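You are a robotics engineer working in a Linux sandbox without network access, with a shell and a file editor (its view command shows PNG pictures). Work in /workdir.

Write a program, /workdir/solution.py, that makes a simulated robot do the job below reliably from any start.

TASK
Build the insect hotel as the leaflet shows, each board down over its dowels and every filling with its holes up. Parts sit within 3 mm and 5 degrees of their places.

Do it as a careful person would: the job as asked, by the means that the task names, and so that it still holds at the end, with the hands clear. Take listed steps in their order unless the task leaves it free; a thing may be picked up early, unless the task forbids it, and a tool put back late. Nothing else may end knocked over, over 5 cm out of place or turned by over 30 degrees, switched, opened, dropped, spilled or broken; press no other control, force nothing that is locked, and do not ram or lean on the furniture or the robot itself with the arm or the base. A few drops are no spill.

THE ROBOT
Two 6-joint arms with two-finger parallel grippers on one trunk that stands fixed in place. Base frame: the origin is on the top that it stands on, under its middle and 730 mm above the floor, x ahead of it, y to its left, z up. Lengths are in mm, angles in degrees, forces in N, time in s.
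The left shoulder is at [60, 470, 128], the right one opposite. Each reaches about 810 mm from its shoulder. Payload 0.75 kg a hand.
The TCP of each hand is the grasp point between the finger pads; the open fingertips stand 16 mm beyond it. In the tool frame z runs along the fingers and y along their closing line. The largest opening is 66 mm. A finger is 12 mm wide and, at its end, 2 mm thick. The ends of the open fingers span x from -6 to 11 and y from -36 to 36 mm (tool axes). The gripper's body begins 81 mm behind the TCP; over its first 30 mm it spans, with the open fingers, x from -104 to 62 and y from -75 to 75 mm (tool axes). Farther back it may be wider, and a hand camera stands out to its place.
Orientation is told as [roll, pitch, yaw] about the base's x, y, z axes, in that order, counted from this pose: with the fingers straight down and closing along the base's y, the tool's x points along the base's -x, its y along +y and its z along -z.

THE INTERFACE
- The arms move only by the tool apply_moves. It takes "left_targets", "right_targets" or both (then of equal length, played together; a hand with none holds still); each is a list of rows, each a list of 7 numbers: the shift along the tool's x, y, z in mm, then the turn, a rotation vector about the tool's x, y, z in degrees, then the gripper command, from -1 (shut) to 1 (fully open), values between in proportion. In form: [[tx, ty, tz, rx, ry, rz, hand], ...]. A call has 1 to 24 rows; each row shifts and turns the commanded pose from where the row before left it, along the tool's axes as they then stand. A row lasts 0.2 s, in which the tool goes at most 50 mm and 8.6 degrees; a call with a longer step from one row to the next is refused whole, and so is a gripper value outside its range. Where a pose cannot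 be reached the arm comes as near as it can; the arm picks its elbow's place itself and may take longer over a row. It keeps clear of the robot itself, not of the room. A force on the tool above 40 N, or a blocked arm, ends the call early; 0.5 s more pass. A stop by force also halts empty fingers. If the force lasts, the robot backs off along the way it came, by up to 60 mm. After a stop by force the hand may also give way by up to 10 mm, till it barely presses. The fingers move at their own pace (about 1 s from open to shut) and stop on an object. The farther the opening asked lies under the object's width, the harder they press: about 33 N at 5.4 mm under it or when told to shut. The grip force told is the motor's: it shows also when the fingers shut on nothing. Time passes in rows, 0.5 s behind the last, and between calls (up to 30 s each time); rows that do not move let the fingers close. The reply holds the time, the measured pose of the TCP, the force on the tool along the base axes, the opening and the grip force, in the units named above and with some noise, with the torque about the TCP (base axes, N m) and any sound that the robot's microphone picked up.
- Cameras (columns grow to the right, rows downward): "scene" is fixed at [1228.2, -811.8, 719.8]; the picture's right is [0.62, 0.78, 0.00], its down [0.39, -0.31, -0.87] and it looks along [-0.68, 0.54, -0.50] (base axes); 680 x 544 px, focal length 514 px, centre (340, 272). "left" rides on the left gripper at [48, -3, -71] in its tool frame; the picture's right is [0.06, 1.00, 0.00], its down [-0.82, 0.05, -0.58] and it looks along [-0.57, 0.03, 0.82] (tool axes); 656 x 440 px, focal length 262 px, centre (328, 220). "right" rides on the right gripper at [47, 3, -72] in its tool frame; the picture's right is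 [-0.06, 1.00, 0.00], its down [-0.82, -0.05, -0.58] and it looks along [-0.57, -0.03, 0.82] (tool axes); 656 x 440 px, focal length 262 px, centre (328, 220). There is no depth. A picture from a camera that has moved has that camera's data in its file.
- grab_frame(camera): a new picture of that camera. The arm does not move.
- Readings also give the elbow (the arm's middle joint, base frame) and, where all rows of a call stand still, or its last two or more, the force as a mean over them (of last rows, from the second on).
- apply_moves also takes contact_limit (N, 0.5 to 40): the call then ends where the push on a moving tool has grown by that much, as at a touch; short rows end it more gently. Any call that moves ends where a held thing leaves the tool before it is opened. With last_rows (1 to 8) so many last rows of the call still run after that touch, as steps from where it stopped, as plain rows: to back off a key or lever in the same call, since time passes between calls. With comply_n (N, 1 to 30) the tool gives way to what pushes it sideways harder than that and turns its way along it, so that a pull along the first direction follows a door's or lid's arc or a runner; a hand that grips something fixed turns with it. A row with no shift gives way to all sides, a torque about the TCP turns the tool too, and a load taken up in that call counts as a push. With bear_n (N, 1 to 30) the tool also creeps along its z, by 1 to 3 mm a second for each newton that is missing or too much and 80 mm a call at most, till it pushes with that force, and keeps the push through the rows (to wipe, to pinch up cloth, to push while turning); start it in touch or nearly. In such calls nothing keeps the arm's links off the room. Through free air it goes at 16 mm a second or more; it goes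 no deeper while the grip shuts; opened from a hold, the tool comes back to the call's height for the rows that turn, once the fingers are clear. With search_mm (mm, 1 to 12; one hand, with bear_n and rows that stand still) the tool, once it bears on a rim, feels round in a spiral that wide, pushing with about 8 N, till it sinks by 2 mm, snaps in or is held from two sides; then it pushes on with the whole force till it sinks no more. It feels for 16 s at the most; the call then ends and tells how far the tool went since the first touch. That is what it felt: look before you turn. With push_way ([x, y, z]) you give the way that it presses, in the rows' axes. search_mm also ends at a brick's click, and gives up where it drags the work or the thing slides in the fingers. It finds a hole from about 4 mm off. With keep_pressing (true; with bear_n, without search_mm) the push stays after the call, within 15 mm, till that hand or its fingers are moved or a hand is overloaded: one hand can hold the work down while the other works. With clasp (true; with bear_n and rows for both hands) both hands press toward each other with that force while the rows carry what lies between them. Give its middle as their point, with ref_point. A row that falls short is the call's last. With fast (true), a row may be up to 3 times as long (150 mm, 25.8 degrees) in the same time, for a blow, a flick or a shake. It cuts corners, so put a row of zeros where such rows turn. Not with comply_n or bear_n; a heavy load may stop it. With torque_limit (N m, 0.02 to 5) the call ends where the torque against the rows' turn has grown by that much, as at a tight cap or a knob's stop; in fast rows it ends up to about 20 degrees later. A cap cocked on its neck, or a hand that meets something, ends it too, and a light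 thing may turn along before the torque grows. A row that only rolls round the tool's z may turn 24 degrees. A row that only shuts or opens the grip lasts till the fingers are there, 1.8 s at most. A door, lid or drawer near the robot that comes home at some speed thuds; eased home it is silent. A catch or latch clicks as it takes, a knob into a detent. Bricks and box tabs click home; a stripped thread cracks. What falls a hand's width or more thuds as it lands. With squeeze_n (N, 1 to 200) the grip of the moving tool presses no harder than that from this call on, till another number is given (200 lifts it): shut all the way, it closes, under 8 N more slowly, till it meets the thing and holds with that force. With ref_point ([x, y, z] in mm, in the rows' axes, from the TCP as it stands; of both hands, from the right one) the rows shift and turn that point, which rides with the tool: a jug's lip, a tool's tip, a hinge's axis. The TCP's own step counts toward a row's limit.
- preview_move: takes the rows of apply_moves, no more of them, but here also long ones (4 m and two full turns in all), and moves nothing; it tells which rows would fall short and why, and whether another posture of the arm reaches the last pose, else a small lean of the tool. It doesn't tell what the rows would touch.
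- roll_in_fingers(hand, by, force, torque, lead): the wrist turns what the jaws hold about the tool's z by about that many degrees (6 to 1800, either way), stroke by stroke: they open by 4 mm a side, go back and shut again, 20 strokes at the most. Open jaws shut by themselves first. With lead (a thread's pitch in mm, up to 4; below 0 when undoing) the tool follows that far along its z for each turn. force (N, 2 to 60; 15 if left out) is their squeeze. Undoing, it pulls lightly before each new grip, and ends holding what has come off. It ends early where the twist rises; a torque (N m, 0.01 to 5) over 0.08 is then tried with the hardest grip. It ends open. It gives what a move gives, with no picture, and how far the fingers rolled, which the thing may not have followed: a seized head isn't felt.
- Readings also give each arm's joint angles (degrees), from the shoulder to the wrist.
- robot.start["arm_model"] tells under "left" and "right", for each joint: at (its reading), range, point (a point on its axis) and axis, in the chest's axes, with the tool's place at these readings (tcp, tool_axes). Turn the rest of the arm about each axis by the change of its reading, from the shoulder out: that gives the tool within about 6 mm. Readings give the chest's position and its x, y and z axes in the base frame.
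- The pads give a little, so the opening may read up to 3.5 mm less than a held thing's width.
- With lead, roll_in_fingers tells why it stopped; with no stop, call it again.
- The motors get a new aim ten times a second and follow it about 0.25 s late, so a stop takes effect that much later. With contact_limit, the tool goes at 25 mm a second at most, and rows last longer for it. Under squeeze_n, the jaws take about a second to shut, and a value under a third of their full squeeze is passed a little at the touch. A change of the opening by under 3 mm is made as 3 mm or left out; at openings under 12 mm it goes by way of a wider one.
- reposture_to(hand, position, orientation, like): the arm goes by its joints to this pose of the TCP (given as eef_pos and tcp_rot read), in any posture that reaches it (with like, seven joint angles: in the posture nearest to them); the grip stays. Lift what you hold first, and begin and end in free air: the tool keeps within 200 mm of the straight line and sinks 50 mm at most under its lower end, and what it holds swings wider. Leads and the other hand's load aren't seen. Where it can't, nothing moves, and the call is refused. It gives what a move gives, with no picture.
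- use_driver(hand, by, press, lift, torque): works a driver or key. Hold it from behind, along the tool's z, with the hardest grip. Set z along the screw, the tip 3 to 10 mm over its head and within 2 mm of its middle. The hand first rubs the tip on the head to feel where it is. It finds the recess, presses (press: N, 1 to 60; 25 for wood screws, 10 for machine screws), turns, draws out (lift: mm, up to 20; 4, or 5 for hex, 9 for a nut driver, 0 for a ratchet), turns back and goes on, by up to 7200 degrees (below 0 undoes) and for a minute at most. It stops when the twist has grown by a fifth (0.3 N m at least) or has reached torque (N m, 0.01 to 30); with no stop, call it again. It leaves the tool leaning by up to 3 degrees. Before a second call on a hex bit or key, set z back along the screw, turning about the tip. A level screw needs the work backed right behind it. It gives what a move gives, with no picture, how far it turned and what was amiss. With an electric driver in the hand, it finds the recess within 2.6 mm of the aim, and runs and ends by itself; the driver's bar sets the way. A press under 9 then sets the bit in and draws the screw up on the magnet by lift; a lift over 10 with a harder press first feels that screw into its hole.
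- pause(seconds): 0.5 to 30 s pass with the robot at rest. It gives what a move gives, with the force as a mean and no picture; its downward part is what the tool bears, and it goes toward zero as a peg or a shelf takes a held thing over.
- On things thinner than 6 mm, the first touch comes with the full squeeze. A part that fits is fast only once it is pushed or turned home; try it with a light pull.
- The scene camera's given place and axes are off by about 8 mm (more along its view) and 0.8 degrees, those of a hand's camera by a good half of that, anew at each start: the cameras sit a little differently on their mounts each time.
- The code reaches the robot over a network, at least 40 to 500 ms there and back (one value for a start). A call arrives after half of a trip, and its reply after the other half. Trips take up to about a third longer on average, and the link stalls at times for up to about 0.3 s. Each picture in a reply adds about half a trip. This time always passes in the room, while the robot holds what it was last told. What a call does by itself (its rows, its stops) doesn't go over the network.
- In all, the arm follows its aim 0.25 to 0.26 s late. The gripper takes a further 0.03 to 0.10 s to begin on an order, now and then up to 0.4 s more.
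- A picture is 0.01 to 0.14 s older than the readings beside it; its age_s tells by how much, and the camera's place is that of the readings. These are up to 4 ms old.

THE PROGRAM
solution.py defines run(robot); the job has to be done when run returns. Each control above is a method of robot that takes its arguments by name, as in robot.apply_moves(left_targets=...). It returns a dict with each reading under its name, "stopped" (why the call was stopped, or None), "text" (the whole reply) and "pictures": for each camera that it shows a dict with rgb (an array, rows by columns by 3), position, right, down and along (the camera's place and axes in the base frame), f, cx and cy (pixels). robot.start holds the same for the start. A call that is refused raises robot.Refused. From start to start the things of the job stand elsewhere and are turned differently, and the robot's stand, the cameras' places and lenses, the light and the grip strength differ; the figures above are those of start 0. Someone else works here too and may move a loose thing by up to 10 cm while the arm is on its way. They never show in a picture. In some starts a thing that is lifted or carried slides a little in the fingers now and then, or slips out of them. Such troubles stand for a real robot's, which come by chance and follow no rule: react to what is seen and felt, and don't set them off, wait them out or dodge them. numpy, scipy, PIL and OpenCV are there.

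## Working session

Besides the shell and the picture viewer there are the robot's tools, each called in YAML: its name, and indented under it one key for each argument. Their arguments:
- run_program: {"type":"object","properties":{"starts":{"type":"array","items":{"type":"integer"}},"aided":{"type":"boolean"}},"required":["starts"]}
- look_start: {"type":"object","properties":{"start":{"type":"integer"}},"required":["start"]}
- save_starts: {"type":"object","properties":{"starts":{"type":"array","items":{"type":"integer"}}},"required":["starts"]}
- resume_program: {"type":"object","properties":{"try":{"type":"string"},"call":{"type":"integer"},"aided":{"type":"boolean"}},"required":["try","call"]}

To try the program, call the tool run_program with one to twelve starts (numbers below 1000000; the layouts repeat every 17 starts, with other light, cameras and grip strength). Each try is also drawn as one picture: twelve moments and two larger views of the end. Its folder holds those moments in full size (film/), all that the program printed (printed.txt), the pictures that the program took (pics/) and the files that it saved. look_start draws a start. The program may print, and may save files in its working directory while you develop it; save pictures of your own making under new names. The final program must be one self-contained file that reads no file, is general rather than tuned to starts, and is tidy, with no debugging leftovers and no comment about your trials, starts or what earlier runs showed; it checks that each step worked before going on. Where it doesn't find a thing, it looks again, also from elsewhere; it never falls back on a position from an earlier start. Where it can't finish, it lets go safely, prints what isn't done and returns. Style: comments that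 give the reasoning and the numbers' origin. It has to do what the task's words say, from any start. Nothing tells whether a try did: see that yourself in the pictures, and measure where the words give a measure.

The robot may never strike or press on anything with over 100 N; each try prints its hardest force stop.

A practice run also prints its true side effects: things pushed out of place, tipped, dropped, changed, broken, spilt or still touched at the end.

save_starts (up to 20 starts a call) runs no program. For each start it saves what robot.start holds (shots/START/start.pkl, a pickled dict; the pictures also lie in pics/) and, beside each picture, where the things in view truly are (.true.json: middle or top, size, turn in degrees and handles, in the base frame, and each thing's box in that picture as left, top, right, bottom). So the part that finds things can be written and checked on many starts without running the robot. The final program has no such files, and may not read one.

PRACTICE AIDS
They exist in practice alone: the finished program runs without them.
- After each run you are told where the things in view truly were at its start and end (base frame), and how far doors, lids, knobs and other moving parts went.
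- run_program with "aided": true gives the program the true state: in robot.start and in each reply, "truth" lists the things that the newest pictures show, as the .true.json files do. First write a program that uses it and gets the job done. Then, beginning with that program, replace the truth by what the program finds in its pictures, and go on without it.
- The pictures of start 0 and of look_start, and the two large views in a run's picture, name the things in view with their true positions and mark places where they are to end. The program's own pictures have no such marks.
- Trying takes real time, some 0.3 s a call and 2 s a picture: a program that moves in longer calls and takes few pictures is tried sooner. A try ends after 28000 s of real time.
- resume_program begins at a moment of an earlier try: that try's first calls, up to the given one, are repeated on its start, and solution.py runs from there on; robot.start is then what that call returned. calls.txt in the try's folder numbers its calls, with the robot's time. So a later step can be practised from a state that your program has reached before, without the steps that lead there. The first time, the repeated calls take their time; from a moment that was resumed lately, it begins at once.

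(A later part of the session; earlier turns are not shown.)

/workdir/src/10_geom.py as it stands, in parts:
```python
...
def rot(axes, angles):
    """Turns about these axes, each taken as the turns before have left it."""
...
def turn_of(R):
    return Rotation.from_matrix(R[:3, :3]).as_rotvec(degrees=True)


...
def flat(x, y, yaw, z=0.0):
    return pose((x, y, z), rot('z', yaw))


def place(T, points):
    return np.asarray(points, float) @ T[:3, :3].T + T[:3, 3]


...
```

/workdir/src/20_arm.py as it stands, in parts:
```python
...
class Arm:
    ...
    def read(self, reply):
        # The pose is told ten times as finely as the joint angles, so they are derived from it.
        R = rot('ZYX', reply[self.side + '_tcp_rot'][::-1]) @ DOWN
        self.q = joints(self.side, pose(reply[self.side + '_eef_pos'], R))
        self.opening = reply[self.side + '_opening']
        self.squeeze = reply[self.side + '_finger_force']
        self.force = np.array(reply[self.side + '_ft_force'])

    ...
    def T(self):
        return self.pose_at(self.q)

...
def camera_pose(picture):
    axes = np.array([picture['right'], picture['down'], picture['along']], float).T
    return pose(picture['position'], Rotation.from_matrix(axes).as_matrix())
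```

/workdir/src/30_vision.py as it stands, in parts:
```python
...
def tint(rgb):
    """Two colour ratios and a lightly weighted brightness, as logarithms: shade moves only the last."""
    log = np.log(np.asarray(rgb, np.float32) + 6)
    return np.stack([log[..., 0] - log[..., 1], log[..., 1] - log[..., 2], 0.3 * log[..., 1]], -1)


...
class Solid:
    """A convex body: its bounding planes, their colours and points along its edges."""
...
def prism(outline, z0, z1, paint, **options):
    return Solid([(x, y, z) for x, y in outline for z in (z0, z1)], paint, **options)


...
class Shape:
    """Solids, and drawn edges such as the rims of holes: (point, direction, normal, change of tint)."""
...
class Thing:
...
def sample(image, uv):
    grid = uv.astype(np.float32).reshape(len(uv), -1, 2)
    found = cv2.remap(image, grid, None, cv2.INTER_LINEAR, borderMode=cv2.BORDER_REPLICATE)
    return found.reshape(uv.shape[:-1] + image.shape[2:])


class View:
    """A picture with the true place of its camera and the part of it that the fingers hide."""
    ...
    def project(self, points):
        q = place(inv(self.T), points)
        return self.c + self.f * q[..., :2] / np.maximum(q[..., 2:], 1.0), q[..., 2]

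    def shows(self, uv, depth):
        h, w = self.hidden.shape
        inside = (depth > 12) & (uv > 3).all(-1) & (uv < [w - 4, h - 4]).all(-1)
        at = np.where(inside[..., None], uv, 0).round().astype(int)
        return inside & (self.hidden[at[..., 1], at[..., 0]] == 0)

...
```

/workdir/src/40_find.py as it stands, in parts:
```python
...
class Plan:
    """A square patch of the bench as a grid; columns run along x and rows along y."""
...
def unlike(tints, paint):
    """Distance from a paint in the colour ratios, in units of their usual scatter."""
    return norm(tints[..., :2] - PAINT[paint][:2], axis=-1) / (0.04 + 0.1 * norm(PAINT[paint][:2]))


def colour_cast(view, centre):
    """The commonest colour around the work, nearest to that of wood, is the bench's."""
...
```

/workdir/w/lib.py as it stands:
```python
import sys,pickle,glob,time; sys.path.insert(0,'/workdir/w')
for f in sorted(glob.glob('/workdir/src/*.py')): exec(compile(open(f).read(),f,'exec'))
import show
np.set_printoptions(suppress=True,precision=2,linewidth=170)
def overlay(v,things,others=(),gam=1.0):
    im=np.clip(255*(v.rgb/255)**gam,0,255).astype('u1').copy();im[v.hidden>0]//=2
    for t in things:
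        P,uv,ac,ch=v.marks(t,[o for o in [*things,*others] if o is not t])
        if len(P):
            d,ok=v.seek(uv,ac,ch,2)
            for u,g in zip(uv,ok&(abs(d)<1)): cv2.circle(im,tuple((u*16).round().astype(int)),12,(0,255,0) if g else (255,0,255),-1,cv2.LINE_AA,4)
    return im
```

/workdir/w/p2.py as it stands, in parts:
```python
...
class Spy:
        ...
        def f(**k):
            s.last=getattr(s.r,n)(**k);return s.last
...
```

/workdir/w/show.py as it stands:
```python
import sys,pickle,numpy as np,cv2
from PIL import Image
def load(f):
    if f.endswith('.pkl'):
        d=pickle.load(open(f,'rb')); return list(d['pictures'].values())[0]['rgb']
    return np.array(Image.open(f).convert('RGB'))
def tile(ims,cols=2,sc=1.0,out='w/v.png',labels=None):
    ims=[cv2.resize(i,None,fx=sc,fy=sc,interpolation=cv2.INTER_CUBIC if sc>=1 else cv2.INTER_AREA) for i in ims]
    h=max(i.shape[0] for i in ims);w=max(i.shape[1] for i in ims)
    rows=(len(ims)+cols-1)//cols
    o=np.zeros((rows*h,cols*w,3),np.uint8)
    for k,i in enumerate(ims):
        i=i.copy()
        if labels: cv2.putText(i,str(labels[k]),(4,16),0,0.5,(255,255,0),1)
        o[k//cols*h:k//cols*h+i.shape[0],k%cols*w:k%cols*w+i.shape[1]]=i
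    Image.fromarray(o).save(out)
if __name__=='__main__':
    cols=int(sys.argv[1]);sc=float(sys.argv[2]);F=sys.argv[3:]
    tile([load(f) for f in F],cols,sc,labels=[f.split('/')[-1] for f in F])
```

View /workdir/w/v.png

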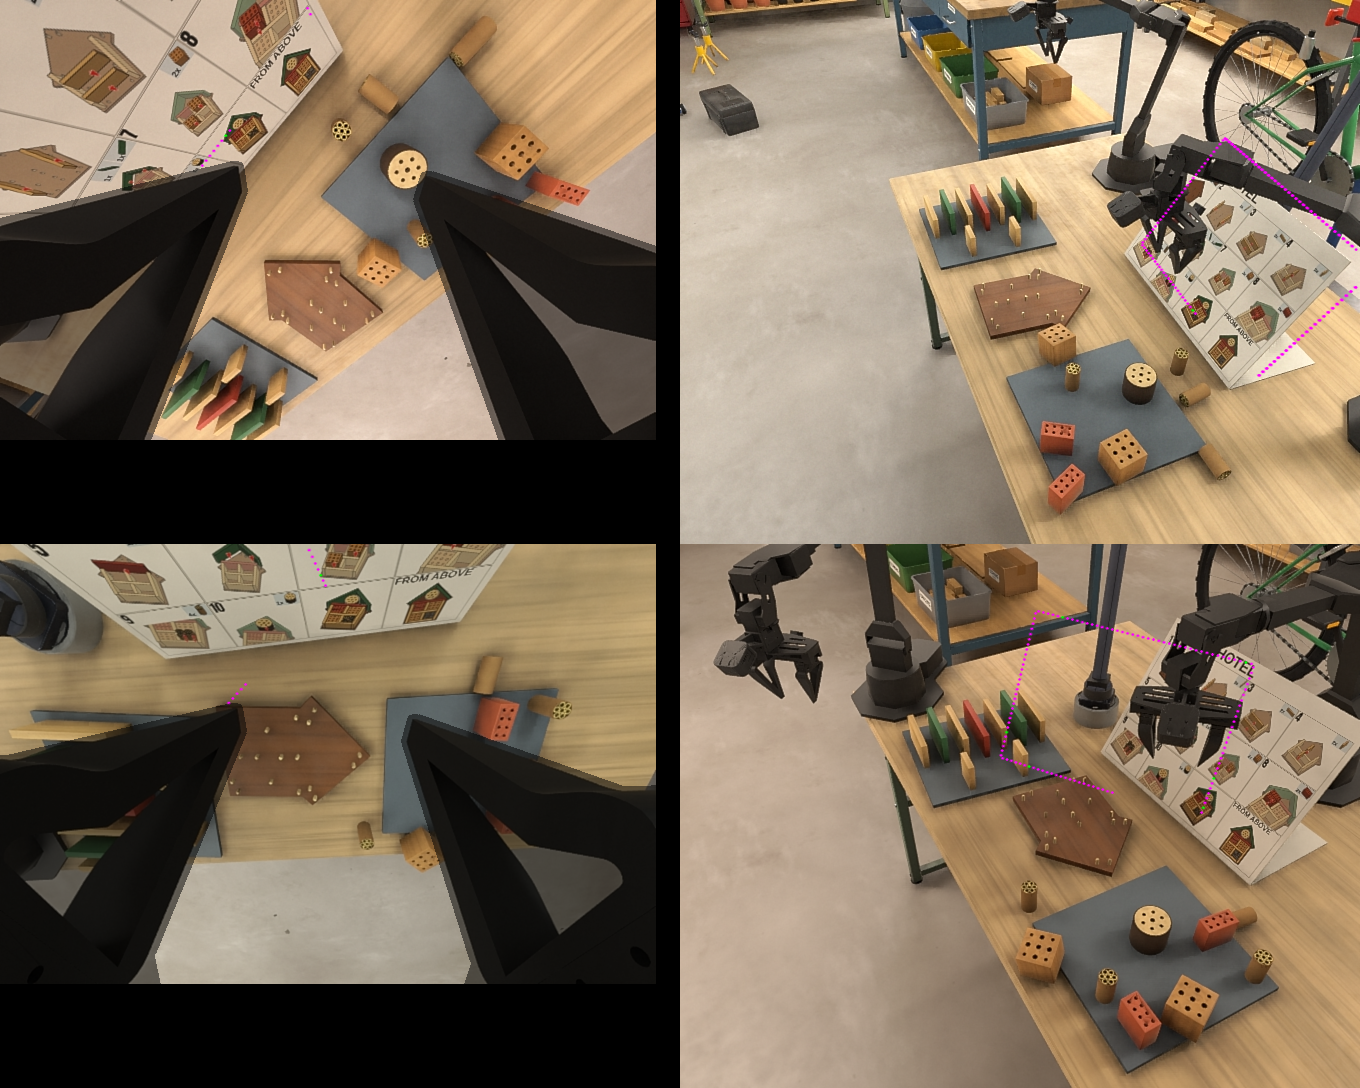

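```bash
cd /workdir; cat > w/g3.py <<'E'
exec(open('w/lib.py').read())
def leaf(W=420,L=300,lean=30,D=200,th=3):
    up=np.array([-np.sin(np.radians(lean)),0,np.cos(np.radians(lean))]);n=np.array([up[2],0,-up[0]])
    return Shape([Solid([s*W/2*Y+k*L*up-t*n+th*n[2]*Z for s in(1,-1) for k in(0,1) for t in(0,th)],'card',step=10),prism([(-2,-W/2),(-2,W/2),(-D,W/2),(-D,-W/2)],0,2,'card',step=10)])
def find_leaflet(views,centre):
    up=rot('y',-30)@Z
    inner=[y*Y+10*up for y in np.linspace(-200,200,9)]+[s*200*Y+h*up for s in(1,-1) for h in(40,90,150,220,285)]+[y*Y+290*up for y in(-130,0,130)]
    outer=[y*Y+12*X for y in np.linspace(-200,200,9)]+[s*225*Y+h*up for s in(1,-1) for h in(0,20,50)]
    maps=[]
    for v in views:
        t=cv2.GaussianBlur(tint(v.rgb),(0,0),1.5)-np.float32(v.balance)
        card=(unlike(t,'card')<2.2)&(t[...,2]>PAINT['bench'][2]-.12);bench=unlike(t,'bench')<1.5
        maps.append([cv2.GaussianBlur(np.where(v.hidden,0,m.astype('f4')-o).astype('f4'),(0,0),2) for m,o in((card,bench),(bench,card))])
    grid=Plan(centre,330,10).xy.reshape(-1,1,2);grid=np.dstack([grid,0*grid[...,0]]);found=[]
    for yaw in range(-75,76,3):
        sc=0
        for v,m in zip(views,maps):
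            for P,im in zip((inner,outer),m):
                uv,d=v.project(grid+place(flat(0,0,yaw),P));sc=sc+(sample(im,uv)*v.shows(uv,d)).sum(1)
        found.append((sc.max(),flat(*grid[sc.argmax(),0,:2],yaw)))
    return max(found,key=lambda f:f[0])
ims=[];A=[]
for n in [0,1,2,3,4,6,7,8,9,10,11,12,13,14,15,16]:
    st=pickle.load(open(f'shots/{n}/start.pkl','rb'));p=st['pictures']['scene'];sv=View(p,camera_pose(p));sv.balance=colour_cast(sv,(450,0))
    t=time.time();sc,T=find_leaflet([sv],(200,50));f=Fit(Thing(leaf(),T),[sv],[],(15,15,5,1,1,4),(8,5,4,3))
    print(n,sv.balance,round(sc),T[:2,3],f.T[:3,3],turn_of(f.T),f.count,round(f.share,2),round(time.time()-t,1));A.append((sv,f.T))
    if n in(0,1,7,12): ims.append(overlay(sv,[Thing(leaf(),f.T)]))
for W,L,le,D in[(420,300,30,200),(410,300,30,200),(430,300,30,200),(420,290,30,200),(420,310,30,200),(420,300,26,200),(420,300,34,200),(420,300,38,200),(420,300,30,180),(420,300,30,160),(420,300,30,140)]:
    print(W,L,le,D,np.mean([Fit(Thing(leaf(W,L,le,D),T),[sv],[],(15,15,5,1,1,4),(8,5,4,3)).share for sv,T in A]).round(3))
show.tile(ims,2,1.0)
E
python3 w/g3.py
```

```text
0 [ 0.05 -0.02 -0.05] 26 [270.  10.] [271.15   9.31   2.41] [ 0.41 -0.34  9.39] 229 0.51 0.7
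1 [ 0.02 -0.   -0.  ] 22 [270.  60.] [270.79  66.25   1.72] [-0.19  0.91 -2.85] 224 0.37 0.7
2 [ 0.09  0.06 -0.09] 26 [250. 200.] [273.36 199.11  20.45] [  0.09  -0.31 -41.81] 252 0.54 0.7
3 [0.04 0.02 0.03] 25 [280. -10.] [285.82  -6.84   3.71] [ 0.83 -1.15 -6.41] 227 0.53 0.7
4 [0.03 0.03 0.  ] 27 [220. 170.] [223.59 170.7    8.72] [ -0.44  -0.45 -44.82] 265 0.46 0.7
6 [-0.05 -0.07 -0.02] 29 [360.  30.] [353.8   27.73  -0.4 ] [ 0.54  0.12 -5.36] 131 0.25 0.7
7 [ 0.   -0.07 -0.01] 24 [240. 240.] [241.81 238.34   8.59] [  0.44   0.01 -57.17] 263 0.42 0.7
8 [ 0.06 -0.06 -0.05] 25 [340. 260.] [345.85 257.2    2.89] [  0.62   0.38 -46.07] 266 0.59 0.7
9 [ 0.04  0.01 -0.04] 23 [310. 120.] [317.2  127.94  -4.51] [ 1.   -0.38  8.36] 173 0.21 0.7
10 [ 0.02 -0.03 -0.07] 23 [350. -90.] [360.42 -97.67  14.82] [ 0.21 -0.38 -6.19] 227 0.63 0.7
11 [ 0.05  0.02 -0.01] 24 [190. 200.] [192.68 203.23  -3.35] [ -0.53   1.86 -52.32] 180 0.38 0.7
12 [ 0.01 -0.02  0.02] 31 [350.  30.] [354.39  28.46   7.63] [-0.33  0.07 -7.76] 268 0.63 0.7
13 [ 0.06  0.02 -0.1 ] 24 [250. 180.] [243.06 172.65   0.03] [ -0.01  -0.14 -37.31] 233 0.57 0.7
14 [-0.03 -0.05 -0.03] 26 [310.  20.] [317.02  31.62   0.59] [-0.07  0.56 -9.4 ] 164 0.27 0.7
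15 [ 0.02 -0.    0.03] 29 [280.  30.] [287.92  27.21  11.51] [ 0.72 -0.84 -7.4 ] 266 0.53 0.7
16 [0.05 0.02 0.  ] 28 [320.  40.] [324.92  37.2   -2.17] [ 0.31 -0.74 -0.41] 173 0.51 0.7
420 300 30 200 0.466
410 300 30 200 0.483
430 300 30 200 0.39
420 290 30 200 0.479
420 310 30 200 0.445
420 300 26 200 0.393
420 300 34 200 0.474
420 300 38 200 0.368
420 300 30 180 0.499
420 300 30 160 0.486
420 300 30 140 0.469
```

View /workdir/w/v.png

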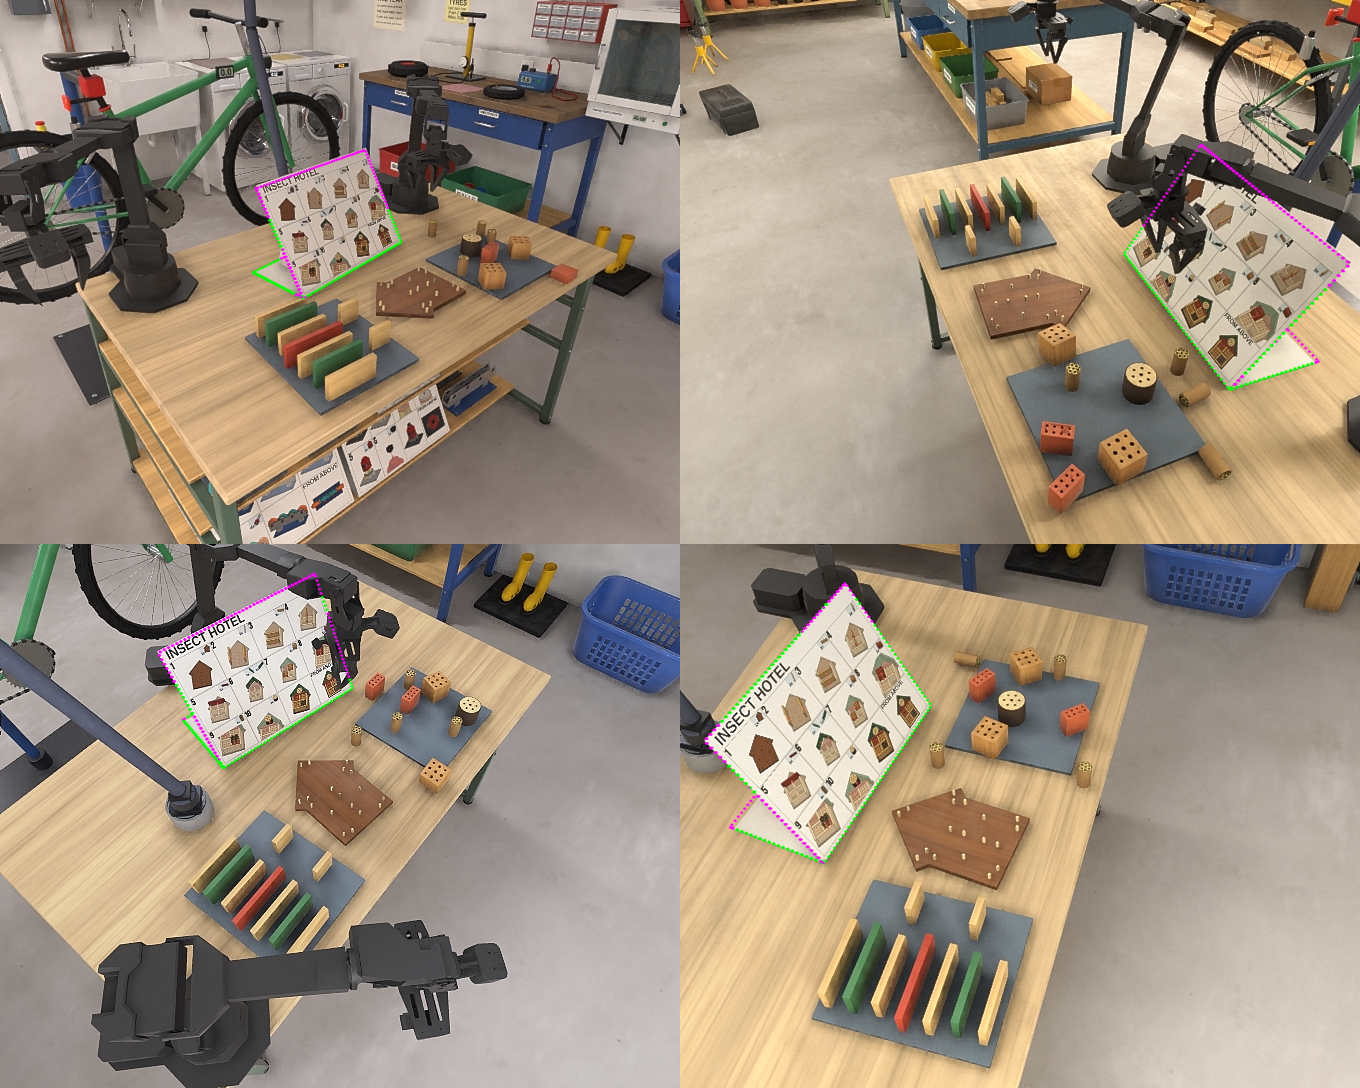

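```bash
cd /workdir; python3 - <<'E'
s=open('w/g3.py').read()
a=s.index('for W,L,le,D in')
s=s[:a].replace("    print(n,sv.bal","    0 and print(n,sv.bal").replace(";A.append((sv,f.T))","\n    A.append((sv,f.T))")+'''
x=np.array([416,296,32,185.]);st=np.array([3,4,1,6.])
def ev(x): return np.mean([Fit(Thing(leaf(*x),T),[sv],[],(15,15,8,1,1,4),(6,4,3)).share for sv,T in A])
b=ev(x)
for it in range(4):
    for k in range(4):
        for d in(1,-1):
            y=x.copy();y[k]+=d*st[k];e=ev(y)
            if e>b: b,x=e,y;break
    print(x,b);st*=.75
'''
exec(s)
E
```

```text
[419. 296.  32. 185.] 0.5610444285245924
[421.25 296.    32.   185.  ] 0.5620859676362535
[419.56 293.75  32.   185.  ] 0.5650437765129124
[419.56 293.75  32.   182.47] 0.5658135299004478
```

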